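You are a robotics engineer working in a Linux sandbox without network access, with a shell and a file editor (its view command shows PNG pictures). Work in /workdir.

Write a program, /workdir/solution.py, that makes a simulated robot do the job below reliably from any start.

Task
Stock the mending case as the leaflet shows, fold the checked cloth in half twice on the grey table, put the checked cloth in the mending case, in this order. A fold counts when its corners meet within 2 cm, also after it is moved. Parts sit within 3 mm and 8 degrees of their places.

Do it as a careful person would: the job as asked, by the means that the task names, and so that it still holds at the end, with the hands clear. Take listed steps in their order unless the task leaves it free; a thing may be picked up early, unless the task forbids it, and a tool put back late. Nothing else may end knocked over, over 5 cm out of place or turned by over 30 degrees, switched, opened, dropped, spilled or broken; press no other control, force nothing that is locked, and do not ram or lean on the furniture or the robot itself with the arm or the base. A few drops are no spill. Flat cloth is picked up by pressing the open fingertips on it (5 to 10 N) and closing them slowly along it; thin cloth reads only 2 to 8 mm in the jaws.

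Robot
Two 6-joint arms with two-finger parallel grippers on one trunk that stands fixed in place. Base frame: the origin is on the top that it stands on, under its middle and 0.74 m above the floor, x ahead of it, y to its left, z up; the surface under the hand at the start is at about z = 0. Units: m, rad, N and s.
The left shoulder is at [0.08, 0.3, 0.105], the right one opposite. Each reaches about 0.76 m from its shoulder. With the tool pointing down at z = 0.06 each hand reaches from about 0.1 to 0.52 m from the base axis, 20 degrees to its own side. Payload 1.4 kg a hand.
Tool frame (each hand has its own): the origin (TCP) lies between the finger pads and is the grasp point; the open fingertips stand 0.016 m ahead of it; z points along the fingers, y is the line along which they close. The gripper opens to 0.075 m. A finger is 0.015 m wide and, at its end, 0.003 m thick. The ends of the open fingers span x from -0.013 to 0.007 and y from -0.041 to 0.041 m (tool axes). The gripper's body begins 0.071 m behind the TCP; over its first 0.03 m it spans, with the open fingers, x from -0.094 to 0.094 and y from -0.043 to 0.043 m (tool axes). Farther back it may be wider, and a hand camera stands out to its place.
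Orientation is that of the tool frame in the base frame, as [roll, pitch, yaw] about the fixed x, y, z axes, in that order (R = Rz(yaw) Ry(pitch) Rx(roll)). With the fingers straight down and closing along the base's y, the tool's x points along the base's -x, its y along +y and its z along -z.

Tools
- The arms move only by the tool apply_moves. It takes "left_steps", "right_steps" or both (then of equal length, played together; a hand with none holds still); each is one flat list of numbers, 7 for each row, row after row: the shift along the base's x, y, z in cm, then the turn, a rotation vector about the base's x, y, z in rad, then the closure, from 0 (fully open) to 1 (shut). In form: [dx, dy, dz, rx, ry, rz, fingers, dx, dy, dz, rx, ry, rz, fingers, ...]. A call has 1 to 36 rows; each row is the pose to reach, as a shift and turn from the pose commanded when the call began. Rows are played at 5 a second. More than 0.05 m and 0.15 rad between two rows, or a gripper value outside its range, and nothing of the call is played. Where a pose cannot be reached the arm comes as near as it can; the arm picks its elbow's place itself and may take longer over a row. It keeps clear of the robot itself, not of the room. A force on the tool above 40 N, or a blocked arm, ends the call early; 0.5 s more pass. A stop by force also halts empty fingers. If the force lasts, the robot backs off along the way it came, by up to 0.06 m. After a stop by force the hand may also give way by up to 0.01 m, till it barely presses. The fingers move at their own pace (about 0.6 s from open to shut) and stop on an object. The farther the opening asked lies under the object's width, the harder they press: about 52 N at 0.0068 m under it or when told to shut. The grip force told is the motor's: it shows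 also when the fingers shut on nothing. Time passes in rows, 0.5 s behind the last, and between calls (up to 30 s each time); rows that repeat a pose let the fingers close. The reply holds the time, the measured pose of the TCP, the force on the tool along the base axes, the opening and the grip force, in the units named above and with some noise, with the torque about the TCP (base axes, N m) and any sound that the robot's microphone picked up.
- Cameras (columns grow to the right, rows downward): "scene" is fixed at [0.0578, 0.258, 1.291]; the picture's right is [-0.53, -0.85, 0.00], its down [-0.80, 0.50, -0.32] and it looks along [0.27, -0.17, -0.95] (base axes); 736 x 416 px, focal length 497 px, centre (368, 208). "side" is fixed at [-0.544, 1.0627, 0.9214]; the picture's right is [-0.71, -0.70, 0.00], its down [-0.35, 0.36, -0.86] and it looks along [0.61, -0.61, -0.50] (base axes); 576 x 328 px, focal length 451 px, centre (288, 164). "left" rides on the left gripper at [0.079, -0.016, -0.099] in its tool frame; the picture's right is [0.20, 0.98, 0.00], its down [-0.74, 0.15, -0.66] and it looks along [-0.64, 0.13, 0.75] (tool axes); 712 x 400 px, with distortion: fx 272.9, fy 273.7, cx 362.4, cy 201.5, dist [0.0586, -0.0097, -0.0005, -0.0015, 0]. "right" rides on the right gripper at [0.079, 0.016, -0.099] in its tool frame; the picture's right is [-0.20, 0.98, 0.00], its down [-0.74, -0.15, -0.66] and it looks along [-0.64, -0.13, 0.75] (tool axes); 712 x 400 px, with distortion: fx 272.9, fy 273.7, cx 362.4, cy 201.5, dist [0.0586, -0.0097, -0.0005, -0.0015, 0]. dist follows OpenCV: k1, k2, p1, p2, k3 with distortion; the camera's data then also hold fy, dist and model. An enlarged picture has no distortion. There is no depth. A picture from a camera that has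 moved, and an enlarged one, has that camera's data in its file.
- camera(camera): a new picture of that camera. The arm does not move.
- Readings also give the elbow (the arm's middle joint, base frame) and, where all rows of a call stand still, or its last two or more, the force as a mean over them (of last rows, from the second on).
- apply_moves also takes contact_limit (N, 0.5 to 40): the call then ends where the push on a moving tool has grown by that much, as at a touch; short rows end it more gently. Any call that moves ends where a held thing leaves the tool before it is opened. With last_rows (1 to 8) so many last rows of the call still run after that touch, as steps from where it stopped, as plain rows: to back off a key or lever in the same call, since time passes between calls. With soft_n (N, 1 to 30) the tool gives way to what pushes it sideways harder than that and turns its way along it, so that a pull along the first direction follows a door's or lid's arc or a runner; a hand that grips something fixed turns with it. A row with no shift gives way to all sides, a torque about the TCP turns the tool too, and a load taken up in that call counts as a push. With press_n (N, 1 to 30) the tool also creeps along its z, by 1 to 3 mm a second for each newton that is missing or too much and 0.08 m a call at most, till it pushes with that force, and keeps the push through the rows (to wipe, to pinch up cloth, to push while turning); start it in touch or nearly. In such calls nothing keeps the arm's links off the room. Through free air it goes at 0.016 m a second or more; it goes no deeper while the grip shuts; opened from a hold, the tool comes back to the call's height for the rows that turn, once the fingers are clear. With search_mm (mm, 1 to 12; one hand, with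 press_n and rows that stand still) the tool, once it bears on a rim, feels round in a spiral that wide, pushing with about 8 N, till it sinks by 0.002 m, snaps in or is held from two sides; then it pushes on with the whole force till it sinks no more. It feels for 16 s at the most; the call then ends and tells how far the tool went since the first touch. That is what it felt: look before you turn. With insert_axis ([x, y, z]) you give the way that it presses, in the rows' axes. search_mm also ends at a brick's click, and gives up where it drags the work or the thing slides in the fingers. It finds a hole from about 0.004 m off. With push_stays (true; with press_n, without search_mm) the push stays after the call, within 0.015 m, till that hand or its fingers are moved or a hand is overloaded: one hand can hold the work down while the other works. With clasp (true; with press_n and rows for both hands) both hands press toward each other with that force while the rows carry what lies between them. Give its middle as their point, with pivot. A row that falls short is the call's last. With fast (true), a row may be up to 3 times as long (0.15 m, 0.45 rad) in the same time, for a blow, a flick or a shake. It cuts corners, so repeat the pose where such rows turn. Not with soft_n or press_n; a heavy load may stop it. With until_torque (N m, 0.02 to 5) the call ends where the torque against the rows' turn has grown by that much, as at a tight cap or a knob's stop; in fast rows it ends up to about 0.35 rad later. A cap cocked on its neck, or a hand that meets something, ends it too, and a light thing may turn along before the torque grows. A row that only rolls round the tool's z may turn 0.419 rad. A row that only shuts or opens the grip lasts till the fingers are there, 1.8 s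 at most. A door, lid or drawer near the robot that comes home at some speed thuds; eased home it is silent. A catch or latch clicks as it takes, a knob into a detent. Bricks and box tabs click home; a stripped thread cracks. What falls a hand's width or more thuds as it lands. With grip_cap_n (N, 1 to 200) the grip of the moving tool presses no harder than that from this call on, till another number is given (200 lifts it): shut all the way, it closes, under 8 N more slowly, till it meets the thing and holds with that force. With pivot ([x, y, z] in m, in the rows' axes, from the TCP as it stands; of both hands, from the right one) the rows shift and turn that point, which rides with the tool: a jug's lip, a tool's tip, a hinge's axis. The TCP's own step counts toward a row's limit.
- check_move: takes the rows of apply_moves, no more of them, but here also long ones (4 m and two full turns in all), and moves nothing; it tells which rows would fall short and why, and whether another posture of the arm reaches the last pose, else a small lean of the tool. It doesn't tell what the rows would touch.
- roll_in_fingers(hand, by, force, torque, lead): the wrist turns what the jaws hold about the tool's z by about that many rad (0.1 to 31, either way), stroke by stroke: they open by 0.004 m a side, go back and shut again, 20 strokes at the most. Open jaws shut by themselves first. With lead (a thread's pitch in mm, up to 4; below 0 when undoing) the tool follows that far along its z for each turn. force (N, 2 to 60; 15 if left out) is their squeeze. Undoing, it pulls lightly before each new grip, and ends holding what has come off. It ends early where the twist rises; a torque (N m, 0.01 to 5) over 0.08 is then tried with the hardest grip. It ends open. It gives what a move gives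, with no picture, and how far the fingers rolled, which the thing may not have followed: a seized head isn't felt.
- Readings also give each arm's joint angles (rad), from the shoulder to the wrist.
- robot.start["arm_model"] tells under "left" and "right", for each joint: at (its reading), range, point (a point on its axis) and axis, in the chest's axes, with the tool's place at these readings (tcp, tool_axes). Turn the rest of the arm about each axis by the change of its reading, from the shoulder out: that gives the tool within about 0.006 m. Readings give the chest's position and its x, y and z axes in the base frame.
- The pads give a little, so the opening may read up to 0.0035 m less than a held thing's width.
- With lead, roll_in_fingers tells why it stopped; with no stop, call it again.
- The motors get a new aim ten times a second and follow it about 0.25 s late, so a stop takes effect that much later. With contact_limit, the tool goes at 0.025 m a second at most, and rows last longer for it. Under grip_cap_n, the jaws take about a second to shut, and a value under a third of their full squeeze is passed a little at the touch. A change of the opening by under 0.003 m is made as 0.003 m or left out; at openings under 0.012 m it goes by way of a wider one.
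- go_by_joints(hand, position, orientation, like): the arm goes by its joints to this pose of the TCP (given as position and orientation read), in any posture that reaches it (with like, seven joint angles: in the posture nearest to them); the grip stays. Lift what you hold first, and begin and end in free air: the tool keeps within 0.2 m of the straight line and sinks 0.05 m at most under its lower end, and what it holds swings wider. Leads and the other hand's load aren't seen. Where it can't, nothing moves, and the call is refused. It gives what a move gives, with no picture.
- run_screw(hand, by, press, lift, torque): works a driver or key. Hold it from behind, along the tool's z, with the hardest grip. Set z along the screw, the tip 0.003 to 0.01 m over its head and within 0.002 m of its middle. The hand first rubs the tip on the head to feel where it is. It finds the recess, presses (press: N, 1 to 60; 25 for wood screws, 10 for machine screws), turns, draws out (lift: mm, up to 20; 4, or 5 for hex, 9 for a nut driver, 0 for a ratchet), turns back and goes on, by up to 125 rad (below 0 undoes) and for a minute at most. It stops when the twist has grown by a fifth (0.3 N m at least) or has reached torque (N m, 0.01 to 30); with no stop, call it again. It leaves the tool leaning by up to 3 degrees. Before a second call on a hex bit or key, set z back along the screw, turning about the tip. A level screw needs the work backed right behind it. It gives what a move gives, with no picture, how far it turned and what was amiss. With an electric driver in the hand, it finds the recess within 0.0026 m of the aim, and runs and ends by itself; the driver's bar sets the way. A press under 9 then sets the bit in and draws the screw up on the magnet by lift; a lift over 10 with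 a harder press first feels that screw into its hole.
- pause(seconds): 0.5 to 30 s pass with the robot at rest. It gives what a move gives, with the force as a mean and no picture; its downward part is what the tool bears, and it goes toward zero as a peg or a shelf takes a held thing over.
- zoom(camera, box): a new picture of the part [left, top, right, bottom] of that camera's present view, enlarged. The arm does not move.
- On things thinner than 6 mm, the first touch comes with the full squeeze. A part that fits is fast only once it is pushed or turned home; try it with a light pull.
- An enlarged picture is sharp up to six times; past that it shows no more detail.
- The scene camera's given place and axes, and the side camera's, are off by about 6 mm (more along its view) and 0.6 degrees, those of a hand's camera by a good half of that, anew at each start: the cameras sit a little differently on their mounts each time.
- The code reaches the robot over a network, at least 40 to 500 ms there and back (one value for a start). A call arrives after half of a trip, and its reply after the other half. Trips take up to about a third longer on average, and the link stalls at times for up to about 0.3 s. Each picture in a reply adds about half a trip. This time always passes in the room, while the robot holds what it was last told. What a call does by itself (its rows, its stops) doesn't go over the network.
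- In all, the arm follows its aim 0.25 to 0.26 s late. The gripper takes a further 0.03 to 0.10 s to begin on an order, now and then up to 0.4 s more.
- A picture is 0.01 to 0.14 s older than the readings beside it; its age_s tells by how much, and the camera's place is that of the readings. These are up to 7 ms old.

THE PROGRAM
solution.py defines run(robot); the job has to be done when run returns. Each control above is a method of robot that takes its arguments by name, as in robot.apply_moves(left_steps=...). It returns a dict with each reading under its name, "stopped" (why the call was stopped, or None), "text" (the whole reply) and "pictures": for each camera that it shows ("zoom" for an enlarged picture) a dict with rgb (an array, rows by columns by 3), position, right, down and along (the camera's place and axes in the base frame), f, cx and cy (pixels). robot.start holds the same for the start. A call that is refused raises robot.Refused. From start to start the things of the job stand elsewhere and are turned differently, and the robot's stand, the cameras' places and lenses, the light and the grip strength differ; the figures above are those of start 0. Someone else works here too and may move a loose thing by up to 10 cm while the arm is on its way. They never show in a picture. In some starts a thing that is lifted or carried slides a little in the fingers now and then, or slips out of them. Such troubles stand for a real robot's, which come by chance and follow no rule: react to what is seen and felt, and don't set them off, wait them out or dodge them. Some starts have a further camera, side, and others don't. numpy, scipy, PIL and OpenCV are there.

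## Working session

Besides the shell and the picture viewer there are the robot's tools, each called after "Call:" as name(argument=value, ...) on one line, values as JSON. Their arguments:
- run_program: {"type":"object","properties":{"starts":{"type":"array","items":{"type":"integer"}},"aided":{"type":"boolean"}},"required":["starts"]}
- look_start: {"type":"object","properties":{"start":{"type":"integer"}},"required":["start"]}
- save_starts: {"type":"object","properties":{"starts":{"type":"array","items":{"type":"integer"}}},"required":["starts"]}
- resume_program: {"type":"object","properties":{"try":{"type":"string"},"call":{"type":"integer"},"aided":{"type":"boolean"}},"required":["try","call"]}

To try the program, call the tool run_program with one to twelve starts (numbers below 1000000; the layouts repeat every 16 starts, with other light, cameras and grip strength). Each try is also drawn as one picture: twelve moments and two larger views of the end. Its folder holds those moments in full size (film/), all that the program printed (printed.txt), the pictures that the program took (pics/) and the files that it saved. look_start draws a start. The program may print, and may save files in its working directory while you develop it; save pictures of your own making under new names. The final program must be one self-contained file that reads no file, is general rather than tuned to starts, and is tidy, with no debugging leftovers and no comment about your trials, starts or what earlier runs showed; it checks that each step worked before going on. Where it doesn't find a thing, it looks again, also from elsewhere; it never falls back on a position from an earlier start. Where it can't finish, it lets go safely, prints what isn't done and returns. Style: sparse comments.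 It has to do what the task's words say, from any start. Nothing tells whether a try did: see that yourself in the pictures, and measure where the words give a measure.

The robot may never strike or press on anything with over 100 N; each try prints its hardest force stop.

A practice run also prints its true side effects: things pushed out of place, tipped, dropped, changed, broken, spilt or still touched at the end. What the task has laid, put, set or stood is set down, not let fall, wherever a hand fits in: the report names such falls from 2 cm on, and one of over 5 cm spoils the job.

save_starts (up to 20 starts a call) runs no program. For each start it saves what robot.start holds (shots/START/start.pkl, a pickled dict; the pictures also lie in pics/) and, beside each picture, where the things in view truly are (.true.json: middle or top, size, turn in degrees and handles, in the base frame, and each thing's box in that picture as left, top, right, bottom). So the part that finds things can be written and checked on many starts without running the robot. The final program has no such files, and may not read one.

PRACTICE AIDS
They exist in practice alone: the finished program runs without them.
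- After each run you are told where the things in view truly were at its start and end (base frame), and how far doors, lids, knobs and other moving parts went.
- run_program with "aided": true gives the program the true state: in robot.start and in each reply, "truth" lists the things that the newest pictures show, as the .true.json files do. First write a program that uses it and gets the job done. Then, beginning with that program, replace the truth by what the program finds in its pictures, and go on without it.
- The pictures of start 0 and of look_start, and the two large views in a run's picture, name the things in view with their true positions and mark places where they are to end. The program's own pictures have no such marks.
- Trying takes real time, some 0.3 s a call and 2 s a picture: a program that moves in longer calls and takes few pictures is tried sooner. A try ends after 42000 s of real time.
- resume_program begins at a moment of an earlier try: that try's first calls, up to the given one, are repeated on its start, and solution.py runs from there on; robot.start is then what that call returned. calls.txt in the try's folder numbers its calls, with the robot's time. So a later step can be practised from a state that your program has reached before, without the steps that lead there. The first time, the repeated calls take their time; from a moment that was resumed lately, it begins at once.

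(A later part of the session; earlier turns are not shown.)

Call:
run_program(starts=[404,406,412,2,401,405,408,409,415,400,414,403], aided=true)

```text
start 404: the program ran to its end; ended at 403 s after 248 calls; force stops 0; side effects: none; picture: runs/214_start404/film.png
truly, at the start (base frame, m): cotton spool middle [0.238, -0.55, 0.017], turned -22.0 degrees; cotton spool middle [0.297, -0.564, 0.017], turned -26.0 degrees; cotton spool middle [0.179, -0.671, 0.017], turned -90.0 degrees; cotton spool middle [0.074, -0.525, 0.017], turned -172.0 degrees; cotton spool middle [0.421, -0.557, 0.017], turned 168.0 degrees; pin pot middle [0.36, -0.617, 0.013], turned -133.0 degrees; thimble middle [0.366, -0.712, 0.011], turned -142.0 degrees; needle tube middle [0.007, -0.447, 0.031], turned -57.0 degrees; tape measure middle [0.113, -0.59, 0.008], turned 7.0 degrees; checked cloth middle [0.284, -0.082, 0.001], its own corners [[0.092, 0.068, 0.002], [0.136, -0.263, 0.001], [0.466, -0.226, 0.001], [0.423, 0.105, 0.001]], 100% lying open; grey table top [0.298, -0.17, 0.0], turned -90.0 degrees; mending case top [0.391, -0.392, 0.005], turned -90.0 degrees; mending case middle [0.348, -0.392, 0.017], turned -90.0 degrees; mending kit leaflet middle [0.611, -0.083, 0.143], turned -89.0 degrees
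truly, at the end (base frame, m): cotton spool middle [0.238, -0.55, 0.017], turned -22.0 degrees; cotton spool middle [0.297, -0.564, 0.017], turned -26.0 degrees; cotton spool middle [0.179, -0.671, 0.017], turned -90.0 degrees; cotton spool middle [0.074, -0.525, 0.017], turned -172.0 degrees; cotton spool middle [0.421, -0.557, 0.017], turned 168.0 degrees; pin pot middle [0.36, -0.617, 0.013], turned -133.0 degrees; thimble middle [0.366, -0.712, 0.011], turned -142.0 degrees; needle tube middle [0.007, -0.447, 0.031], turned -57.0 degrees; tape measure middle [0.113, -0.59, 0.008], turned 7.0 degrees; checked cloth middle [0.413, -0.4, 0.011], its own corners [[0.33, -0.315, 0.01], [0.337, -0.33, 0.006], [0.337, -0.328, 0.008], [0.342, -0.31, 0.006]], 26% lying open; grey table top [0.298, -0.17, 0.0], turned -90.0 degrees; mending case top [0.391, -0.392, 0.005], turned -90.0 degrees; mending case middle [0.348, -0.392, 0.017], turned -90.0 degrees

start 406: the program ran to its end; ended at 467 s after 277 calls; force stops 0; side effects: none; picture: runs/214_start406/film.png
truly, at the start (base frame, m): cotton spool middle [0.381, -0.362, 0.017], turned -148.0 degrees; cotton spool middle [0.199, -0.219, 0.017], turned 176.0 degrees; cotton spool middle [0.358, -0.48, 0.017], turned -150.0 degrees; cotton spool middle [0.137, -0.377, 0.017], turned 28.0 degrees; cotton spool middle [0.444, -0.449, 0.017], turned 179.0 degrees; pin pot middle [0.237, -0.303, 0.013], turned 19.0 degrees; thimble middle [0.129, -0.243, 0.011], turned -41.0 degrees; needle tube middle [0.496, -0.3, 0.031], turned -67.0 degrees; tape measure middle [0.555, -0.318, 0.008], turned -37.0 degrees; checked cloth middle [0.4, 0.235, 0.001], its own corners [[0.222, 0.401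, 0.002], [0.237, 0.067, 0.001], [0.569, 0.076, 0.001], [0.554, 0.409, 0.001]], 100% lying open; grey table top [0.348, 0.08, 0.0], turned -90.0 degrees; mending case top [0.441, -0.142, 0.005], turned -90.0 degrees; mending case middle [0.398, -0.142, 0.017], turned -90.0 degrees; mending kit leaflet middle [0.666, 0.253, 0.143], turned -89.0 degrees
truly, at the end (base frame, m): cotton spool middle [0.381, -0.362, 0.017], turned -148.0 degrees; cotton spool middle [0.199, -0.219, 0.017], turned 176.0 degrees; cotton spool middle [0.358, -0.48, 0.017], turned -150.0 degrees; cotton spool middle [0.137, -0.377, 0.017], turned 28.0 degrees; cotton spool middle [0.444, -0.449, 0.017], turned 179.0 degrees; pin pot middle [0.237, -0.303, 0.013], turned 19.0 degrees; thimble middle [0.129, -0.243, 0.011], turned -41.0 degrees; needle tube middle [0.496, -0.3, 0.031], turned -67.0 degrees; tape measure middle [0.555, -0.318, 0.008], turned -37.0 degrees; checked cloth middle [0.46, -0.153, 0.01], its own corners [[0.379, -0.076, 0.015], [0.382, -0.075, 0.007], [0.386, -0.075, 0.008], [0.393, -0.067, 0.016]], 24% lying open; grey table top [0.348, 0.08, 0.0], turned -90.0 degrees; mending case top [0.441, -0.142, 0.005], turned -90.0 degrees; mending case middle [0.398, -0.142, 0.017], turned -90.0 degrees

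start 412: the program ran to its end; ended at 457 s after 273 calls; force stops 0; side effects: none; picture: runs/214_start412/film.png
truly, at the start (base frame, m): cotton spool middle [0.262, -0.296, 0.017], turned -46.0 degrees; cotton spool middle [0.373, -0.397, 0.017], turned -142.0 degrees; cotton spool middle [0.131, -0.433, 0.017], turned -128.0 degrees; cotton spool middle [0.579, -0.356, 0.017], turned -25.0 degrees; cotton spool middle [0.436, -0.303, 0.017], turned 135.0 degrees; pin pot middle [0.485, -0.388, 0.013], turned 57.0 degrees; thimble middle [0.306, -0.489, 0.011], turned -143.0 degrees; needle tube middle [0.636, -0.378, 0.031], turned 104.0 degrees; tape measure middle [0.141, -0.214, 0.008], turned 153.0 degrees; checked cloth middle [0.353, 0.18, 0.001], its own corners [[0.157, 0.325, 0.002], [0.21, -0.005, 0.001], [0.539, 0.041, 0.001], [0.487, 0.37, 0.001]], 100% lying open; grey table top [0.348, 0.08, 0.0], turned -90.0 degrees; mending case top [0.441, -0.142, 0.005], turned -90.0 degrees; mending case middle [0.398, -0.142, 0.017], turned -90.0 degrees; mending kit leaflet middle [0.664, 0.196, 0.143], turned -93.0 degrees
truly, at the end (base frame, m): cotton spool middle [0.262, -0.296, 0.017], turned -46.0 degrees; cotton spool middle [0.373, -0.397, 0.017], turned -142.0 degrees; cotton spool middle [0.131, -0.433, 0.017], turned -128.0 degrees; cotton spool middle [0.579, -0.356, 0.017], turned -25.0 degrees; cotton spool middle [0.436, -0.303, 0.017], turned 135.0 degrees; pin pot middle [0.485, -0.388, 0.013], turned 57.0 degrees; thimble middle [0.306, -0.489, 0.011], turned -143.0 degrees; needle tube middle [0.636, -0.378, 0.031], turned 104.0 degrees; tape measure middle [0.141, -0.214, 0.008], turned 153.0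 degrees; checked cloth middle [0.455, -0.152, 0.01], its own corners [[0.375, -0.082, 0.015], [0.382, -0.076, 0.006], [0.384, -0.069, 0.007], [0.39, -0.056, 0.022]], 28% lying open; grey table top [0.348, 0.08, 0.0], turned -90.0 degrees; mending case top [0.441, -0.142, 0.005], turned -90.0 degrees; mending case middle [0.398, -0.142, 0.017], turned -90.0 degrees; mending kit leaflet middle [0.664, 0.196, 0.143], turned -93.0 degrees

start 2: the program ran to its end; ended at 408 s after 274 calls; force stops 0; side effects: none; picture: runs/214_start2/film.png
truly, at the start (base frame, m): cotton spool middle [0.306, -0.59, 0.017], turned 42.0 degrees; cotton spool middle [0.118, -0.582, 0.017], turned -128.0 degrees; cotton spool middle [0.396, -0.587, 0.017], turned -150.0 degrees; cotton spool middle [-0.015, -0.398, 0.017], turned 23.0 degrees; cotton spool middle [0.114, -0.524, 0.017], turned 66.0 degrees; pin pot middle [0.403, -0.642, 0.013], turned 72.0 degrees; thimble middle [0.24, -0.616, 0.011], turned 137.0 degrees; needle tube middle [0.537, -0.478, 0.031], turned -17.0 degrees; tape measure middle [0.127, -0.659, 0.008], turned 171.0 degrees; checked cloth middle [0.277, -0.04, 0.001], its own corners [[0.059, 0.07, 0.002], [0.166, -0.246, 0.001], [0.483, -0.146, 0.001], [0.377, 0.17, 0.001]], 100% lying open; grey table top [0.298, -0.17, 0.0], turned -90.0 degrees; mending case top [0.391, -0.392, 0.005], turned -90.0 degrees; mending case middle [0.348, -0.392, 0.017], turned -90.0 degrees; mending kit leaflet middle [0.613, -0.023, 0.143], turned -88.0 degrees
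truly, at the end (base frame, m): cotton spool middle [0.306, -0.59, 0.017], turned 42.0 degrees; cotton spool middle [0.118, -0.582, 0.017], turned -128.0 degrees; cotton spool middle [0.396, -0.587, 0.017], turned -150.0 degrees; cotton spool middle [-0.015, -0.398, 0.017], turned 23.0 degrees; cotton spool middle [0.114, -0.524, 0.017], turned 66.0 degrees; pin pot middle [0.403, -0.642, 0.013], turned 72.0 degrees; thimble middle [0.24, -0.616, 0.011], turned 137.0 degrees; needle tube middle [0.537, -0.478, 0.031], turned -17.0 degrees; tape measure middle [0.127, -0.659, 0.008], turned 171.0 degrees; checked cloth middle [0.401, -0.395, 0.01], its own corners [[0.322, -0.316, 0.012], [0.329, -0.31, 0.006], [0.326, -0.309, 0.008], [0.328, -0.31, 0.009]], 27% lying open; grey table top [0.298, -0.17, 0.0], turned -90.0 degrees; mending case top [0.391, -0.392, 0.005], turned -90.0 degrees; mending kit leaflet middle [0.613, -0.023, 0.143], turned -88.0 degrees; mending case middle [0.348, -0.392, 0.017], turned -90.0 degrees

start 401: the program ran to its end; ended at 348 s after 248 calls; force stops 0; side effects: none; picture: runs/214_start401/film.png
truly, at the start (base frame, m): cotton spool middle [0.13, -0.549, 0.017], turned 121.0 degrees; cotton spool middle [0.202, -0.575, 0.017], turned -163.0 degrees; cotton spool middle [0.37, -0.457, 0.017], turned -91.0 degrees; cotton spool middle [0.022, -0.419, 0.017], turned 75.0 degrees; cotton spool middle [0.473, -0.537, 0.017], turned 107.0 degrees; pin pot middle [0.28, -0.479, 0.013], turned 41.0 degrees; thimble middle [0.557, -0.437, 0.011], turned 62.0 degrees; needle tube middle [0.431, -0.588, 0.031], turned 64.0 degrees; tape measure middle [0.617, -0.387, 0.008], turned 70.0 degrees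; checked cloth middle [0.334, 0.078, 0.001], its own corners [[0.124, 0.201, 0.002], [0.21, -0.121, 0.001], [0.533, -0.041, 0.001], [0.446, 0.281, 0.001]], 100% lying open; grey table top [0.298, -0.07, 0.0], turned -90.0 degrees; mending case top [0.391, -0.292, 0.005], turned -90.0 degrees; mending case middle [0.348, -0.292, 0.017], turned -90.0 degrees; mending kit leaflet middle [0.614, 0.014, 0.143], turned -91.0 degrees
truly, at the end (base frame, m): cotton spool middle [0.13, -0.549, 0.017], turned 121.0 degrees; cotton spool middle [0.202, -0.575, 0.017], turned -163.0 degrees; cotton spool middle [0.37, -0.457, 0.017], turned -91.0 degrees; cotton spool middle [0.022, -0.419, 0.017], turned 75.0 degrees; cotton spool middle [0.473, -0.537, 0.017], turned 107.0 degrees; pin pot middle [0.28, -0.479, 0.013], turned 41.0 degrees; thimble middle [0.557, -0.437, 0.011], turned 62.0 degrees; needle tube middle [0.431, -0.588, 0.031], turned 64.0 degrees; tape measure middle [0.617, -0.387, 0.008], turned 70.0 degrees; checked cloth middle [0.415, -0.3, 0.01], its own corners [[0.327, -0.236, 0.011], [0.35, -0.216, 0.006], [0.343, -0.216, 0.007], [0.341, -0.209, 0.014]], 27% lying open; grey table top [0.298, -0.07, 0.0], turned -90.0 degrees; mending case top [0.391, -0.292, 0.005], turned -90.0 degrees

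start 405: the program ran to its end; ended at 459 s after 313 calls; force stops 0; side effects: none; picture: runs/214_start405/film.png
truly, at the start (base frame, m): cotton spool middle [0.391, -0.34, 0.017], turned 119.0 degrees; cotton spool middle [0.42, -0.41, 0.017], turned 96.0 degrees; cotton spool middle [0.271, -0.38, 0.017], turned 52.0 degrees; cotton spool middle [0.318, -0.478, 0.017], turned -21.0 degrees; cotton spool middle [0.153, -0.262, 0.017], turned 86.0 degrees; pin pot middle [0.335, -0.321, 0.013], turned 126.0 degrees; thimble middle [0.583, -0.333, 0.011], turned 71.0 degrees; needle tube middle [0.445, -0.316, 0.031], turned 153.0 degrees; tape measure middle [0.223, -0.44, 0.008], turned 131.0 degrees; checked cloth middle [0.365, 0.21, 0.001], its own corners [[0.146, 0.317, 0.002], [0.257, 0.003, 0.001], [0.572, 0.107, 0.001], [0.461, 0.422, 0.001]], 100% lying open; mending case top [0.441, -0.142, 0.005], turned -90.0 degrees; mending case middle [0.398, -0.142, 0.017], turned -90.0 degrees; mending kit leaflet middle [0.662, 0.301, 0.143], turned -94.0 degrees
truly, at the end (base frame, m): cotton spool middle [0.391, -0.34, 0.017], turned 119.0 degrees; cotton spool middle [0.42, -0.41, 0.017], turned 96.0 degrees; cotton spool middle [0.271, -0.38, 0.017], turned 52.0 degrees; cotton spool middle [0.318, -0.478, 0.017], turned -21.0 degrees; cotton spool middle [0.153, -0.262, 0.017], turned 86.0 degrees; pin pot middle [0.335, -0.321, 0.013], turned 126.0 degrees; thimble middle [0.583, -0.333, 0.011], turned 71.0 degrees; needle tube middle [0.445, -0.316, 0.031], turned 153.0 degrees; tape measure middle [0.223, -0.44, 0.008], turned 131.0 degrees; checked cloth middle [0.447, -0.161, 0.01], its own corners [[0.361,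 -0.084, 0.013], [0.367, -0.084, 0.007], [0.37, -0.08, 0.008], [0.369, -0.082, 0.009]], 27% lying open; grey table top [0.348, 0.08, 0.0], turned -90.0 degrees; mending case top [0.441, -0.142, 0.005], turned -90.0 degrees; mending case middle [0.398, -0.142, 0.017], turned -90.0 degrees

start 408: the program ran to its end; ended at 577 s after 325 calls; force stops 0; side effects: none; picture: runs/214_start408/film.png
truly, at the start (base frame, m): cotton spool middle [0.224, -0.436, 0.017], turned 161.0 degrees; cotton spool middle [0.141, -0.548, 0.017], turned 29.0 degrees; cotton spool middle [0.245, -0.538, 0.017], turned 99.0 degrees; cotton spool middle [0.599, -0.375, 0.017], turned 159.0 degrees; cotton spool middle [0.349, -0.529, 0.017], turned -36.0 degrees; pin pot middle [0.399, -0.422, 0.013], turned 82.0 degrees; thimble middle [0.494, -0.403, 0.011], turned -43.0 degrees; needle tube middle [0.197, -0.478, 0.031], turned 24.0 degrees; tape measure middle [0.031, -0.447, 0.008], turned 172.0 degrees; checked cloth middle [0.335, 0.129, 0.001], its own corners [[0.145, 0.28, 0.002], [0.186, -0.051, 0.001], [0.516, -0.016, 0.001], [0.475, 0.315, 0.001]], 100% lying open; grey table top [0.298, -0.02, 0.0], turned -90.0 degrees; mending case top [0.391, -0.242, 0.005], turned -90.0 degrees; mending kit leaflet middle [0.611, 0.156, 0.143], turned -86.0 degrees; mending case middle [0.348, -0.242, 0.017], turned -90.0 degrees
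truly, at the end (base frame, m): cotton spool middle [0.224, -0.436, 0.017], turned 161.0 degrees; cotton spool middle [0.141, -0.548, 0.017], turned 29.0 degrees; cotton spool middle [0.245, -0.538, 0.017], turned 99.0 degrees; cotton spool middle [0.599, -0.375, 0.017], turned 159.0 degrees; cotton spool middle [0.349, -0.529, 0.017], turned -36.0 degrees; pin pot middle [0.399, -0.422, 0.013], turned 82.0 degrees; thimble middle [0.494, -0.403, 0.011], turned -43.0 degrees; needle tube middle [0.197, -0.478, 0.031], turned 24.0 degrees; tape measure middle [0.031, -0.447, 0.008], turned 172.0 degrees; checked cloth middle [0.401, -0.244, 0.01], its own corners [[0.314, -0.173, 0.011], [0.33, -0.156, 0.007], [0.329, -0.161, 0.008], [0.332, -0.16, 0.017]], 27% lying open; grey table top [0.298, -0.02, 0.0], turned -90.0 degrees; mending case top [0.391, -0.242, 0.005], turned -90.0 degrees; mending case middle [0.348, -0.242, 0.017], turned -90.0 degrees; mending kit leaflet middle [0.611, 0.156, 0.143], turned -86.0 degrees

start 409: the program ran to its end; ended at 374 s after 248 calls; force stops 0; side effects: none; picture: runs/214_start409/film.png
truly, at the start (base frame, m): cotton spool middle [0.367, -0.557, 0.017], turned -92.0 degrees; cotton spool middle [0.422, -0.606, 0.017], turned 103.0 degrees; cotton spool middle [0.454, -0.67, 0.017], turned 170.0 degrees; cotton spool middle [0.14, -0.508, 0.017], turned 2.0 degrees; cotton spool middle [0.188, -0.489, 0.017], turned 12.0 degrees; pin pot middle [0.661, -0.443, 0.013], turned 84.0 degrees; thimble middle [0.395, -0.515, 0.011], turned 91.0 degrees; needle tube middle [0.45, -0.559, 0.031], turned -173.0 degrees; tape measure middle [0.298, -0.525, 0.008], turned -175.0 degrees;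 checked cloth middle [0.336, 0.042, 0.001], its own corners [[0.105, 0.118, 0.002], [0.256, -0.179, 0.001], [0.555, -0.034, 0.001], [0.404, 0.264, 0.001]], 100% lying open; grey table top [0.348, -0.12, 0.0], turned -90.0 degrees; mending case top [0.441, -0.342, 0.005], turned -90.0 degrees; mending kit leaflet middle [0.66, 0.069, 0.143], turned -92.0 degrees; mending case middle [0.398, -0.342, 0.017], turned -90.0 degrees
truly, at the end (base frame, m): cotton spool middle [0.367, -0.557, 0.017], turned -92.0 degrees; cotton spool middle [0.422, -0.606, 0.017], turned 103.0 degrees; cotton spool middle [0.454, -0.67, 0.017], turned 170.0 degrees; cotton spool middle [0.14, -0.508, 0.017], turned 2.0 degrees; cotton spool middle [0.188, -0.489, 0.017], turned 12.0 degrees; pin pot middle [0.661, -0.443, 0.013], turned 84.0 degrees; thimble middle [0.395, -0.515, 0.011], turned 91.0 degrees; needle tube middle [0.45, -0.559, 0.031], turned -173.0 degrees; tape measure middle [0.298, -0.525, 0.008], turned -175.0 degrees; checked cloth middle [0.46, -0.353, 0.01], its own corners [[0.378, -0.276, 0.021], [0.388, -0.275, 0.006], [0.39, -0.274, 0.007], [0.385, -0.269, 0.017]], 26% lying open; grey table top [0.348, -0.12, 0.0], turned -90.0 degrees; mending case top [0.441, -0.342, 0.005], turned -90.0 degrees; mending case middle [0.398, -0.342, 0.017], turned -90.0 degrees

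start 415: the program ran to its end; ended at 569 s after 317 calls; force stops 0; side effects: none; picture: runs/214_start415/film.png
truly, at the start (base frame, m): cotton spool middle [0.34, -0.462, 0.017], turned 42.0 degrees; cotton spool middle [0.438, -0.356, 0.017], turned 110.0 degrees; cotton spool middle [0.577, -0.315, 0.017], turned -36.0 degrees; cotton spool middle [0.215, -0.371, 0.017], turned 172.0 degrees; cotton spool middle [0.581, -0.475, 0.017], turned 101.0 degrees; pin pot middle [0.191, -0.281, 0.013], turned -2.0 degrees; thimble middle [0.186, -0.18, 0.011], turned -105.0 degrees; tape measure middle [0.149, -0.461, 0.008], turned -81.0 degrees; checked cloth middle [0.335, 0.195, 0.001], its own corners [[0.136, 0.335, 0.002], [0.197, 0.007, 0.001], [0.525, 0.061, 0.001], [0.464, 0.389, 0.001]], 100% lying open; grey table top [0.348, 0.08, 0.0], turned -90.0 degrees; mending case top [0.441, -0.142, 0.005], turned -90.0 degrees; mending case middle [0.398, -0.142, 0.017], turned -90.0 degrees; mending kit leaflet middle [0.659, 0.2, 0.143], turned -88.0 degrees
truly, at the end (base frame, m): cotton spool middle [0.34, -0.462, 0.017], turned 42.0 degrees; cotton spool middle [0.438, -0.356, 0.017], turned 110.0 degrees; cotton spool middle [0.577, -0.315, 0.017], turned -36.0 degrees; cotton spool middle [0.215, -0.371, 0.017], turned 172.0 degrees; cotton spool middle [0.581, -0.475, 0.017], turned 101.0 degrees; pin pot middle [0.191, -0.281, 0.013], turned -2.0 degrees; thimble middle [0.186, -0.18, 0.011], turned -105.0 degrees; needle tube middle [0.269, -0.467, 0.031], turned -115.0 degrees; tape measure middle [0.149, -0.461, 0.008], turned -81.0 degrees; checked cloth middle [0.442, -0.146, 0.01], its own corners [[0.375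, -0.239, 0.009], [0.361, -0.214, 0.006], [0.356, -0.219, 0.008], [0.358, -0.22, 0.01]], 28% lying open; grey table top [0.348, 0.08, 0.0], turned -90.0 degrees; mending case top [0.441, -0.142, 0.005], turned -90.0 degrees; mending case middle [0.398, -0.142, 0.017], turned -90.0 degrees; mending kit leaflet middle [0.659, 0.2, 0.143], turned -88.0 degrees

start 400: the program ran to its end; ended at 498 s after 281 calls; force stops 0; side effects: none; picture: runs/214_start400/film.png
truly, at the start (base frame, m): cotton spool middle [0.608, -0.289, 0.017], turned -85.0 degrees; cotton spool middle [0.57, -0.341, 0.017], turned -99.0 degrees; cotton spool middle [0.171, -0.197, 0.017], turned 55.0 degrees; cotton spool middle [0.337, -0.315, 0.017], turned 88.0 degrees; cotton spool middle [0.617, -0.213, 0.017], turned -111.0 degrees; pin pot middle [0.293, -0.381, 0.013], turned 149.0 degrees; thimble middle [0.333, -0.47, 0.011], turned -112.0 degrees; needle tube middle [0.398, -0.299, 0.031], turned 33.0 degrees; tape measure middle [0.475, -0.467, 0.008], turned -158.0 degrees; checked cloth middle [0.386, 0.232, 0.001], its own corners [[0.227, 0.417, 0.002], [0.205, 0.084, 0.001], [0.536, 0.055, 0.001], [0.559, 0.388, 0.001]], 100% lying open; grey table top [0.348, 0.08, 0.0], turned -90.0 degrees; mending case top [0.441, -0.142, 0.005], turned -90.0 degrees; mending case middle [0.398, -0.142, 0.017], turned -90.0 degrees; mending kit leaflet middle [0.647, 0.203, 0.143], turned -90.0 degrees
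truly, at the end (base frame, m): cotton spool middle [0.608, -0.289, 0.017], turned -85.0 degrees; cotton spool middle [0.57, -0.341, 0.017], turned -99.0 degrees; cotton spool middle [0.171, -0.197, 0.017], turned 55.0 degrees; cotton spool middle [0.337, -0.315, 0.017], turned 88.0 degrees; cotton spool middle [0.617, -0.213, 0.017], turned -111.0 degrees; pin pot middle [0.293, -0.381, 0.013], turned 149.0 degrees; thimble middle [0.333, -0.47, 0.011], turned -112.0 degrees; needle tube middle [0.398, -0.299, 0.031], turned 33.0 degrees; tape measure middle [0.475, -0.467, 0.008], turned -158.0 degrees; checked cloth middle [0.447, -0.141, 0.011], its own corners [[0.361, -0.063, 0.013], [0.366, -0.071, 0.006], [0.367, -0.066, 0.007], [0.368, -0.066, 0.011]], 25% lying open; grey table top [0.348, 0.08, 0.0], turned -90.0 degrees; mending case top [0.441, -0.142, 0.005], turned -90.0 degrees

start 414: the program ran to its end; ended at 427 s after 275 calls; force stops 0; side effects: none; picture: runs/214_start414/film.png
truly, at the start (base frame, m): cotton spool middle [0.465, -0.314, 0.017], turned 29.0 degrees; cotton spool middle [0.592, -0.308, 0.017], turned -33.0 degrees; cotton spool middle [0.27, -0.454, 0.017], turned 60.0 degrees; cotton spool middle [0.146, -0.342, 0.017], turned 137.0 degrees; cotton spool middle [0.273, -0.372, 0.017], turned 65.0 degrees; pin pot middle [0.342, -0.43, 0.013], turned 57.0 degrees; thimble middle [0.162, -0.124, 0.011], turned 9.0 degrees; needle tube middle [0.473, -0.396, 0.031], turned -18.0 degrees; tape measure middle [0.331, -0.327, 0.008], turned -177.0 degrees; checked cloth middle [0.369, 0.211, 0.001], its own corners [[0.194, 0.38, 0.002], [0.203, 0.046, 0.001], [0.536, 0.049, 0.001], [0.526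, 0.383, 0.001]], 100% lying open; grey table top [0.348, 0.08, 0.0], turned -90.0 degrees; mending case top [0.441, -0.142, 0.005], turned -90.0 degrees; mending case middle [0.398, -0.142, 0.017], turned -90.0 degrees; mending kit leaflet middle [0.674, 0.284, 0.143], turned -91.0 degrees
truly, at the end (base frame, m): cotton spool middle [0.465, -0.314, 0.017], turned 29.0 degrees; cotton spool middle [0.592, -0.308, 0.017], turned -33.0 degrees; cotton spool middle [0.27, -0.454, 0.017], turned 60.0 degrees; cotton spool middle [0.146, -0.342, 0.017], turned 137.0 degrees; cotton spool middle [0.273, -0.372, 0.017], turned 65.0 degrees; pin pot middle [0.342, -0.43, 0.013], turned 57.0 degrees; thimble middle [0.162, -0.124, 0.011], turned 9.0 degrees; needle tube middle [0.473, -0.396, 0.031], turned -18.0 degrees; tape measure middle [0.331, -0.327, 0.008], turned -177.0 degrees; checked cloth middle [0.448, -0.149, 0.009], its own corners [[0.362, -0.071, 0.013], [0.371, -0.069, 0.006], [0.376, -0.071, 0.008], [0.374, -0.063, 0.01]], 27% lying open; grey table top [0.348, 0.08, 0.0], turned -90.0 degrees; mending case top [0.441, -0.142, 0.005], turned -90.0 degrees; mending case middle [0.398, -0.142, 0.017], turned -90.0 degrees

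start 403: the program ran to its end; ended at 409 s after 286 calls; force stops 0; side effects: none; picture: runs/214_start403/film.png
truly, at the start (base frame, m): cotton spool middle [0.429, -0.584, 0.017], turned 102.0 degrees; cotton spool middle [0.557, -0.492, 0.017], turned -61.0 degrees; cotton spool middle [0.473, -0.566, 0.017], turned -85.0 degrees; cotton spool middle [-0.007, -0.446, 0.017], turned 120.0 degrees; cotton spool middle [0.31, -0.71, 0.017], turned 102.0 degrees; pin pot middle [0.603, -0.441, 0.013], turned -161.0 degrees; thimble middle [0.214, -0.69, 0.011], turned 23.0 degrees; needle tube middle [0.584, -0.56, 0.031], turned -131.0 degrees; tape measure middle [0.243, -0.606, 0.008], turned 13.0 degrees; checked cloth middle [0.323, -0.017, 0.001], its own corners [[0.105, 0.092, 0.002], [0.213, -0.224, 0.001], [0.529, -0.122, 0.001], [0.421, 0.194, 0.001]], 100% lying open; grey table top [0.298, -0.17, 0.0], turned -90.0 degrees; mending case top [0.391, -0.392, 0.005], turned -90.0 degrees; mending kit leaflet middle [0.614, 0.011, 0.143], turned -91.0 degrees; mending case middle [0.348, -0.392, 0.017], turned -90.0 degrees
truly, at the end (base frame, m): cotton spool middle [0.429, -0.584, 0.017], turned 102.0 degrees; cotton spool middle [0.557, -0.492, 0.017], turned -61.0 degrees; cotton spool middle [0.473, -0.566, 0.017], turned -85.0 degrees; cotton spool middle [-0.007, -0.446, 0.017], turned 120.0 degrees; cotton spool middle [0.31, -0.71, 0.017], turned 102.0 degrees; pin pot middle [0.603, -0.441, 0.013], turned -161.0 degrees; thimble middle [0.214, -0.69, 0.011], turned 23.0 degrees; needle tube middle [0.584, -0.56, 0.031], turned -131.0 degrees; tape measure middle [0.243, -0.606, 0.008], turned 13.0 degrees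; checked cloth middle [0.396, -0.394, 0.01], its own corners [[0.314, -0.313, 0.016], [0.32, -0.312, 0.007], [0.322, -0.311, 0.008], [0.329, -0.314, 0.013]], 26% lying open; grey table top [0.298, -0.17, 0.0], turned -90.0 degrees; mending case top [0.391, -0.392, 0.005], turned -90.0 degrees; mending kit leaflet middle [0.614, 0.011, 0.143], turned -91.0 degrees; mending case middle [0.348, -0.392, 0.017], turned -90.0 degrees
```

```bash
cd /workdir; python3 t208.py '214_' | cut -c1-230; python3 t230.py '214_' | cut -c1-220; grep -H "TROUBLE\|CRASH" runs/214_*/log.txt | cut -c1-250
```

```text
214/401  L1  h 0.06 top24 fb-12 | c0  23,-14,  5 c3  -4,-13,  5 c2   5,-10 | pre30  -7,  3 21  -5,  1 | M 28  31
214/2    L2  h 0.01 top27 fb  2 | c0   6, -0,  7 c3   3, -5,  4 c2   3, -7 | pre30  -7,  1 21  -7, -2 | M 10  11
214/403  L3  h 0.09 top28 fb-11 | c0  -2, -2, 10 c3  -3,  6,  7 c2  -4, -1 | pre30  -6,  5 21  -5, -2 | M 10  15
214/404  L4  h 0.06 top28 fb -2 | c0 -14,  3,  5 c3 -22,  4,  0 c2  -5, -1 | pre30  -7,  2 21  -4, -2 | M 22  21
214/408  L8  h-0.02 top29 fb -2 | c0   9,  1,  7 c3  -1, -1, 11 c2   2, -5 | pre30  -6, -0 21  -6, -1 | M 11  24
214/409  L9  h 0.04 top32 fb  2 | c0  -4,  9, 11 c3  -5, -5, 15 c2  -4, -2 | pre30  -6,  1 21  -6, -3 | M 17  19
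214/400  L0  h 0.21 top26 fb-10 | c0  -7,  4,  7 c3  -3,  3,  5 c2  -4, -0 | pre30  -6,  2 21  -4, -1 | M 11  12
214/405  L5  h 0.21 top27 fb  1 | c0  -3, -6,  7 c3  -7, -1,  3 c2  -6,  1 | pre30  -6,  3 21  -5,  1 | M 10  11
214/406  L6  h 0.22 top28 fb  1 | c0  -1, -8,  9 c3 -13,  3, 10 c2  -4, -1 | pre30  -5,  4 21  -4, -1 | M 16  17
214/412  L12 h 0.21 top29 fb  5 | c0   8,-10,  9 c3 -23, -3, 15 c2  -6, -2 | pre30  -6,  4 21  -6,  1 | M 33  31
214/414  L14 h 0.22 top23 fb  2 | c0   2, -4,  8 c3  -9, -1,  2 c2  -3,  2 | pre30  -7,  2 21  -7,  2 | M 13  15
214/2 0 tip   8, 29 z 3 30   7,  1 z 3 | tip  14, -1 L  12, -1 c0  20,  4 c3  11,  2 c1  -3,  2 c2 -12, -5 | up c0  -4,-27 -11 c3   1,-27   8 gap 2.0 
214/400 0 tip  12, 20 z 1 30   6,  2 z 3 | tip  20,  4 L  18, -2 c0  27,  6 c3  21, 11 c1  -5,  5 c2  -5,  6 | up c0  -2,-21   4 c3  -1,-15  12 gap 2.8 
214/401 0 tip  13, 28 z 1 30   7,  3 z 3 | tip  14,  1 L  13, -1 c0  20, 15 c3  13, 11 c1  -6,  1 c2 -25,-10 | up c0  -3,-16   2 c3  -2,-17  11 gap 2.3 
214/403 0 tip  12, 27 z 2 30   6,  4 z 3 | tip  16,  2 L  10, -2 c0  19, 13 c3  17, 12 c1  -4,  5 c2  -6,  5 | up c0 -28,-21 -29 c3  -1,-14  -5 gap 2.1 MISS
214/403 1 tip  10, 24 z 2 30   5, 10 z 3 | tip  18,  2 L  -1, -0 c0  24,  9 c3  18,  1 c1   0,  0 c2   0,  0 | up c0  -1,-16   7 c3  -1,-13   9 gap 2.7 
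214/404 0 tip  13, 25 z 2 30   7,  2 z 3 | tip  16,  2 L  15, -4 c0  23, 21 c3  16, 19 c1  -3,  3 c2  -2,  4 | up c0  -1, -9  10 c3  -0, -9  16 gap 2.7 
214/405 0 tip  16, 26 z-0 30   6,  3 z 3 | tip  16,  1 L  10, -2 c0  24, 17 c3  18, 10 c1  -3,  5 c2  -3,  5 | up c0  -2,-11   6 c3  -1,-15  13 gap 2.6 
214/406 0 tip  12, 23 z-1 30   5,  4 z 4 | tip  17,  3 L  11, -2 c0  22, 15 c3  16, 11 c1  -3,  4 c2  -3,  4 | up c0  -1,-13  -1 c3  -2,-13  -4 gap 2.0 
214/408 0 tip  13, 22 z-1 30   6, -0 z 3 | tip  12,  5 L  12, -3 c0  18, 14 c3  13, 13 c1  -9,  5 c2  -9,  5 | up c0 -34,-14 -33 c3  -2,-14  -4 gap 1.7 MISS
214/408 1 tip  10, 23 z-0 30  16,  8 z 2 | tip  16,  0 L   0,  0 c0  19,  9 c3   3,  3 c1   0, -1 c2  -6, -4 | up c0  -1,-14   1 c3  -1,-13   7 gap 2.6 
214/409 0 tip  13, 23 z 2 30   6,  1 z 3 | tip  20,  5 L  17, -5 c0  25,  7 c3  18,  9 c1  -4,  2 c2  -6,  4 | up c0  -5,-22  -7 c3  -7,-20  -2 gap 3.2 
214/412 0 tip  14, 29 z-0 30   6,  4 z 3 | tip  14,  3 L  11, -1 c0  22, 15 c3   3, 14 c1  -5,  6 c2 -11,  4 | up c0  -0,-21   0 c3  -9,-20 -11 gap 1.9 
214/414 0 tip  13, 23 z 1 30   7,  3 z 3 | tip  14,  3 L  13, -5 c0  21, 15 c3  14,  9 c1  -8, 12 c2 -11, 13 | up c0  -1,-12   5 c3  -1,-16  10 gap 1.9 
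214/415 0 tip  16, 23 z 0 30   6,  2 z 3 | tip  19,  2 L  16, -0 c0  28, 16 c3  23,  6 c1  -1,  1 c2  -2,  1 | up c0  -1, -9   8 c3  -1,-16  13 gap 2.3 
runs/214_start415/log.txt:221 397s  TROUBLE the right arm fell short [('persist', 2657), ('fold_twice', 2544), ('fold', 2536), ('make', 2371), ('stroke_open', 2386), ('leave', 2148), ('carry', 1349), ('play', 1340)]
```

```bash
cd /workdir; grep -n "TROUBLE" -B14 -A30 runs/214_start415/log.txt | cut -c1-260; sed -n 216,224p runs/214_start415/calls.txt | cut -c1-400; sed -n '/    def play/,/    def [a-bd-oq-z]/p' src/5_robot.py
```

```text
273-214 386s  move r 8  [250.9  98.5  20.7] F [2.4, 3.1, 3.5] gap 0.0 39.6 head pan, tilt: [0.138, 1.066]
274-214 386s  TIGHT r ['make', 'stroke_open', 'stroke', 'pin_and_open'] 11 [ 0.27 -0.03  0.07] own 99 range 0.74
275-215 389s  move l 9  [198.4 231.9  19.9] F [0.7, 3.0, 8.1] gap 0.0653 0.0 head pan, tilt: [0.138, 1.066]
276-215 389s  move r 9  [227.6  94.3  21.3] F [2.4, 1.8, 7.6] gap 0.0661 0.3 head pan, tilt: [0.138, 1.066]
277-215 389s  TIGHT l ['stroke_open', 'stroke', 'pin_and_open', 'carry'] 235 [0.18 0.18 0.11] own 9 range 0.39
278-216 392s  move l 10  [192.5 233.7  64.4] F [0.1, -0.1, -1.9] gap 0.0655 0.1 head pan, tilt: [0.138, 1.066]
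279-216 392s  move r 10  [223.1  88.   56.2] F [-0.7, -0.5, -1.5] gap 0.0661 0.1 head pan, tilt: [0.138, 1.066]
280-217 392s  now open 240,62,7 240,65,1 236,62,3 233,63,4 | 193,224,52 221,93,41
281-218 392s     view 64 scene dev_step
282-219 392s     view 65 left dev_step
283-220 392s     view 66 right dev_step
284-220 392s  TIGHT l ['make', 'stroke_open', 'leave', 'carry'] 253 [0.17 0.21 0.08] own 10 range -0.07
285-221 397s  move l 9  [181.9 277.5 107.3] F [-1.5, 0.4, -1.3] gap 0.0655 0.2 left hand out of reach, approached as far as the arm can: row 7 (row 7: joint 4 at its end (1 is at the shoulder); short by 0.006 m and 0.0 rad) head pan, tilt: [0.138, 1.066]
286-221 397s  move r 9  [239.1  45.5 107.9] F [1.7, 3.4, 0.7] gap 0.0661 0.0 left hand out of reach, approached as far as the arm can: row 7 (row 7: joint 4 at its end (1 is at the shoulder); short by 0.006 m and 0.0 rad) head pan, tilt: [0.138, 1.066]
287:221 397s  TROUBLE the right arm fell short [('persist', 2657), ('fold_twice', 2544), ('fold', 2536), ('make', 2371), ('stroke_open', 2386), ('leave', 2148), ('carry', 1349), ('play', 1340)]
288-224 399s  TIGHT l ['go_to_any', 'gets_to', 'travel', 'follow'] 63 [0.36 0.66 0.27] own 10 range 0.04
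289-225 405s  move l 23  [364.  582.4 170. ] F [-1.7, -2.4, -2.4] gap 0.0655 0.0 head pan, tilt: [0.138, 1.066]
290-227 410s  move r 16  [ 435.8 -117.5  169.8] F [2.7, 2.0, 1.2] gap 0.0661 0.0 head pan, tilt: [0.138, 1.066]
291-228 410s     view 67 scene survey
292-229 410s     view 68 scene survey
293-231 416s  move l 19  [229.7 138.8 236.9] F [0.8, -0.3, 0.1] gap 0.0655 0.0 head pan, tilt: [0.138, 1.066]
294-232 416s     view 69 left look_closer
295-234 422s  move l 14  [306.2 230.4 149.6] F [-1.8, 0.0, -0.6] gap 0.0655 0.2 head pan, tilt: [0.138, 1.066]
296-235 422s     view 70 left look_closer
297-235 422s  cloth sheet [291. 161.] -1.22 [181. 178.] 0.91 | @239,61 3:-7,1,-3 2:-4,0,-4 1:0,3,-6 | max 7 0.026 0.28
298-237 427s  move r 18  [ 356.1 -446.1  442.9] F [0.7, 1.1, -2.2] gap 0.0661 0.1 head pan, tilt: [0.138, 1.066]
299-238 427s     view 71 scene follow_case
300-238 427s     case fit 362 365
301-238 427s  NOTE case moved 0.439
302-239 430s  move l 4  [306.8 230.8 149.4] F [-0.8, 0.2, -0.1] gap 0.0 39.5 head pan, tilt: [0.138, 1.066]
303-241 434s  move l 8  [346.8 167.4  71.9] F [-0.6, -0.2, 1.6] gap 0.0 39.2 head pan, tilt: [0.138, 1.066]
304-243 436s  move l 5  [347.8 166.7  32.1] F [0.7, -0.7, 0.4] gap 0.0 39.1 head pan, tilt: [0.138, 1.066]
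305-244 441s  move l 21  [470.8 123.7  17. ] F [-4.8, 3.0, 1.0] gap 0.0 39.4 head pan, tilt: [0.138, 1.066]
306-245 443s  move l 7  [473.9 121.4  59.3] F [6.0, -2.7, 1.4] gap 0.0 39.5 head pan, tilt: [0.138, 1.066]
307-245 443s  slide [0.4194 0.1349 0.    ] -0.3524 left [0.35 0.17 0.47 0.12] expect sheet [412. 138.] -1.55 [181. 178.] 0.91
308-247 448s  move l 16  [437.3 484.4 169.5] F [3.1, 1.5, 2.1] gap 0.0 39.2 head pan, tilt: [0.138, 1.066]
309-248 448s     view 72 scene survey
310-249 448s     view 73 scene survey
311-251 455s  move l 18  [336.7  59.8 233.8] F [1.6, 0.4, 0.1] gap 0.0 39.3 head pan, tilt: [0.138, 1.066]
312-252 455s     view 74 left look_closer
313-252 455s  cloth sheet [414. 143.] -1.54 [178. 178.] 0.94 | @334,60 3:-7,3,-3 2:-4,2,-4 1:1,3,-6 | max 8 0.026 0.27
314-252 455s  STATE slid
315-253 455s     view 75 scene follow_case
316-253 455s     case fit 355 357
317-253 455s  NOTE case moved 0.4097
216 391.7 s apply_moves
217 392.2 s camera
218 392.9 s zoom
219 393.5 s zoom
220 394.1 s zoom
221 396.8 s apply_moves
222 397.9 s go_by_joints
223 399.0 s go_by_joints
224 399.5 s check_move
    def play(self, plans, **options):
        """Play poses and openings, given for each arm that moves."""
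        ways = {arm: np.array([arm.goal, *tools]) for arm, (tools, _) in plans.items()}
        splits = 1 + np.max([strides(way, .045, .14) for way in ways.values()], 0).astype(int)
        rows, count = {}, splits.sum()
        for arm, (_, openings) in plans.items():
            tools = [tool for ends in zip(ways[arm], ways[arm][1:], splits) for tool in line(*ends[:2], 1, PI, ends[2])]
            if np.isnan(backward(arm.root, np.array(tools))).any():
                raise Trouble(f'the {arm.side} arm is too short')
            dev_room(arm, tools)  #D
            openings = np.broadcast_to(arm.opening if openings is None else openings, len(splits))
            rows[arm] = arm.aim_for(tools), np.repeat(openings, splits)
        for some in np.array_split(np.arange(count), -(-count // 24)):
            steps = {}
            for arm, (aims, openings) in rows.items():
                steps.update(arm.steps(aims[some], openings[some]))
            reply = self.call('apply_moves', **steps, **options)
            short, fault = 'out of reach' in reply['text'], None
            for arm, (aims, openings) in rows.items():
                arm.aim, arm.opening, arm.halted = aims[some[-1]], openings[some[-1]], arm.halted or short
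                if reply['stopped'] or short and norm(place(arm.aim) - place(arm.read_pose)) > .015:
                    arm.aim, arm.halted = arm.read_pose, True
                    fault = reply['stopped'] or f'the {arm.side} arm fell short'
            if fault:
                raise Stopped(fault)

    def carry(self, ways, step=.012, opening=None):
        """Move the hands in step through their lists of poses."""
        rows = {arm: [arm.goal] for arm in ways}
        for stops in zip(*ways.values()):
            count = max(len(line(rows[arm][-1], stop, step, .07)) for arm, stop in zip(ways, stops))
            for arm, stop in zip(ways, stops):
                rows[arm] += line(rows[arm][-1], stop, 1, PI, count)
        self.play({arm: (arm.leaning(tools[1:] + tools[-1:]), opening) for arm, tools in rows.items()})

    def take_places(self, tools, opening):
```

```bash
cd /workdir; sed -n '/STATE fold2/,$p' runs/214_start408/log.txt | grep -v "NOTE pushed" | cut -c1-260; grep "TROUBLE" -B5 runs/213_start412/log.txt | cut -c1-260
```

```text
257 454s  STATE fold2
259 459s     move l 15  [395.6  61.  166.6] F [0.5, -1.7, -0.7] gap 0.072 0.0
261 464s     move r 19  [ 168.6 -556.5  301.4] F [0.2, 0.0, 2.2] gap 0.066 0.1
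262 464s     view 74 scene follow_case
262 464s     case fit 354 361
262 464s  NOTE case moved 0.7155
263 467s     move l 4  [396.3  62.5 166.7] F [1.5, -1.2, 0.3] gap 0.0 45.3
265 470s     move l 10  [352.3 170.6  73.1] F [-0.2, -0.7, 0.8] gap 0.0 44.9
267 472s     move l 5  [349.8 173.1  33.8] F [0.1, 0.2, 1.4] gap 0.0 45.5
268 477s     move l 18  [435.1  95.1  18. ] F [-1.9, 3.0, 2.7] gap 0.0 45.6
269 481s     move l 17  [425.6 -27.5  18.6] F [-0.8, 3.3, 2.3] gap 0.0 45.1
270 484s     move l 8  [423.9 -30.8  56.6] F [3.5, -3.2, 0.2] gap 0.0 45.4
270 484s  slide [0.3646 0.0363 0.    ] -1.8588 left [ 0.35  0.18  0.42 -0.03] expect sheet [370.  21.] -1.51 [172. 180.] 0.88
272 489s     move l 21  [ 74.9 -31.4 435.5] F [1.3, 0.2, 0.9] gap 0.0 45.6
273 489s     view 75 scene survey
273 489s  cloth sheet [377.  24.] -1.50 [171. 178.] 0.92 | @301,97 3:1,10,4 2:-3,8,-5 1:1,9,-7 | max 11 0.027 0.27
273 489s  STATE slid
274 489s     view 76 scene follow_case
274 489s     case fit 260 261
274 489s  NOTE case moved 0.587
274 489s  NOTE overhang 241.3
276 496s     move l 20  [379.4 350.1 437.3] F [0.5, -0.9, 1.1] gap 0.0 45.5
277 497s     move r 4  [ 167.3 -556.5  301.3] F [0.0, -0.6, 1.3] gap 0.053 0.1
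279 501s     move r 14  [ 480.1 -357.8  207.7] F [-4.8, 0.2, -3.5] gap 0.053 0.0
280 505s     move r 13  [460.  -47.1  69.4] F [-7.5, -5.1, -2.1] gap 0.053 0.0
281 505s     view 77 right pinch_peak
281 505s  NOTE peak depth 43.0
282 509s     move r 12  [458.8 -44.6  39.1] F [2.4, 2.0, 1.0] gap 0.053 0.1
283 509s     view 78 right pinch_peak
283 509s  TIGHT r ['stow', 'draw_in', 'pinch_peak', 'follow'] -8 [ 0.55 -0.02  0.01] own 106 range 0.16
284 511s     move r 6  [453.7 -43.7  12.7] F [-4.0, -1.1, 14.7] gap 0.053 0.0
284 511s  TIGHT r ['stow', 'draw_in', 'pinch_peak', 'squeeze'] -3 [ 0.55 -0.01  0.01] own 124 range 0.26
285 516s     move r 17 {'grip_cap_n': 25} [439.9 -30.7  13.4] F [0.1, 0.3, 16.9] gap 0.0098 26.4
286 516s     view 79 right pinch_peak
286 516s  cloth shut | @306,92 3:5,10,4 2:1,8,-5 1:6,9,-7 | max 12 0.024 0.25
287 520s     move r 9  [442.6 -32.1  50.2] F [1.7, 2.7, 1.0] gap 0.0029 26.3
287 520s  GAP 2.9
288 520s     view 80 right pinch_peak
288 520s  cloth lifted | @309,92 3:5,9,4 2:1,8,-5 1:5,8,-7 | max 11 0.045 0.25
289 520s     view 81 scene follow_case
289 520s     case fit 220 232
289 520s  NOTE case moved 1.1263
289 520s  TIGHT r ['stow', 'draw_in', 'tow', 'carry'] 32 [ 0.39 -0.1   0.05] own 77 range -0.01
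290 524s     move r 13  [390.1 -92.1  58.9] F [4.1, 2.6, 0.5] gap 0.0029 26.0
291 524s     view 82 scene follow_case
291 524s     case fit 224 236
291 524s  NOTE case moved 1.5118
292 527s     move r 5  [ 386.3 -129.5   58.4] F [3.3, 2.0, 0.2] gap 0.0029 26.2
293 527s     view 83 scene follow_case
293 527s     case fit 234 243
293 527s  NOTE case moved 3.9
294 529s     move r 5  [ 386.6 -164.6   60. ] F [2.9, 1.2, 1.1] gap 0.0029 26.0
295 529s     view 84 scene follow_case
295 529s     case fit 247 258
295 529s  NOTE case moved 1.4457
296 532s     move r 5  [ 381.9 -200.6   59.8] F [2.6, 1.3, 0.5] gap 0.0029 26.4
297 532s     view 85 scene follow_case
297 532s     case fit 265 271
297 532s  NOTE case moved 1.3769
298 534s     move r 7  [ 367.9 -256.1   60.5] F [3.3, 1.2, 0.5] gap 0.0029 26.0
299 534s     view 86 scene follow_case
299 534s     case fit 257 260
299 534s  NOTE case moved 1.0691
300 537s     move r 6  [ 388.2 -303.1   64.6] F [-3.1, 0.7, -0.6] gap 0.0029 25.9
301 537s     view 87 scene follow_case
301 537s     case fit 274 283
301 537s  NOTE case moved 0.6542
302 540s     move r 6  [ 424.4 -312.6   64.2] F [-4.1, -0.9, -0.5] gap 0.0029 26.0
303 540s     view 88 scene follow_case
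303 540s     case fit 292 300
303 540s  NOTE case moved 0.8442
304 542s     move r 6  [ 455.8 -298.4   66.4] F [-1.4, -1.4, -0.9] gap 0.0029 25.8
305 542s     view 89 scene follow_case
305 542s     case fit 318 323
305 542s  NOTE case moved 1.0676
306 544s     move r 4  [ 445.2 -297.    32. ] F [6.2, 0.3, 1.6] gap 0.0029 26.2
307 544s     view 90 right draw_in
307 544s  cloth laid | @357,-155 3:17,8,6 2:14,8,-3 1:16,13,-4 | max 21 0.036 0.25
307 544s  GAP 2.9 room [0.013]
308 546s     move r 3  [ 443.6 -296.7   33.2] F [2.5, -0.2, 0.2] gap 0.0305 0.0
310 549s     move r 7  [ 444.5 -294.6   87.7] F [-0.7, 0.4, -1.2] gap 0.0305 0.1
312 554s     move r 21  [ 272.7 -557.4  433.3] F [1.3, -0.2, 2.0] gap 0.0305 0.1
313 554s     view 91 scene survey
313 554s  cloth sheet [ 412. -243.] 1.39 [173. 175.] 0.91 | @356,-154 3:18,8,7 2:15,8,-2 1:17,12,-3 | max 21 0.037 0.26
314 554s     view 92 scene follow_case
314 554s     case fit 322 327
314 554s  NOTE case moved 0.866
314 554s  NOTE overhang 13.5
315 559s     move r 4  [ 270.4 -558.2  434.1] F [1.0, -0.3, -0.7] gap 0.0 19.7
317 564s     move r 21  [ 393.4 -215.7   75.9] F [-3.8, -1.6, -0.2] gap 0.0 19.8
318 564s  TIGHT r ['persist', 'stow', 'slide', 'carry'] 10 [ 0.39 -0.22  0.02] own 112 range 0.37
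319 566s     move r 5  [ 395.  -214.9   35.5] F [0.4, -0.5, 1.7] gap 0.0 19.0
319 566s  TIGHT r ['run', 'persist', 'stow', 'slide'] -4 [ 0.4  -0.21  0.  ] own 109 range 0.51
320 569s     move r 10  [ 375.9 -213.8   22.3] F [3.6, 0.7, 6.2] gap 0.0 19.4
320 569s  TIGHT r ['persist', 'stow', 'slide', 'carry'] 4 [ 0.37 -0.21  0.01] own 97 range 0.37
321 571s     move r 7  [ 362.1 -215.7   64. ] F [0.6, -1.0, -1.7] gap 0.0 19.5
321 571s  slide [ 0.3846 -0.2387  0.    ] 0.1831 right [ 0.39 -0.22  0.36 -0.21] expect sheet [ 397. -239.] 1.50 [173. 175.] 0.91
323 576s     move r 17  [166.4 109.4 159.2] F [1.3, 1.6, 0.9] gap 0.0 19.2
324 576s     view 93 scene survey
324 576s  cloth sheet [ 398. -239.] 1.58 [173. 179.] 0.90 | @326,-162 3:18,13,6 2:15,12,-3 1:16,17,-4 | max 23 0.033 0.27
325 576s     view 94 scene follow_case
325 576s     case fit 143 143
325 576s  NOTE case moved 0.5587
325 576s  NOTE overhang -14.0
325 576s  END [ 0.2046 -0.2387  0.    ]
199 338s     move r 4  [239.9  86.1  27.2] F [-0.3, -0.5, -0.6] gap 0.0202 0.1
200 338s  now wide 246,72,29 234,65,1 238,60,2 237,67,30 | 215,206,16 242,94,14
200 338s  TIGHT l ['make', 'let_go', 'go', 'carry'] 220 [0.16 0.16 0.1 ] own -13 range 0.2
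201 340s  move l 10  [197.7 212.6  36.9] F [0.4, -0.1, -2.8] gap 0.0206 0.2 left hand out of reach, approached as far as the arm can: row 4 (row 4: the arm would meet the robot's body; short by 0.005 m and 0.017 rad)
201 340s  move r 10  [228.4  78.3  35.8] F [0.4, -1.2, -0.8] gap 0.0202 0.1 left hand out of reach, approached as far as the arm can: row 4 (row 4: the arm would meet the robot's body; short by 0.005 m and 0.017 rad)
201 340s  TROUBLE the right arm fell short [('persist', 2652), ('fold_twice', 2539), ('fold', 2531), ('make', 2364), ('let_go', 2141), ('go', 2092), ('carry', 1349), ('play', 1340)]
```

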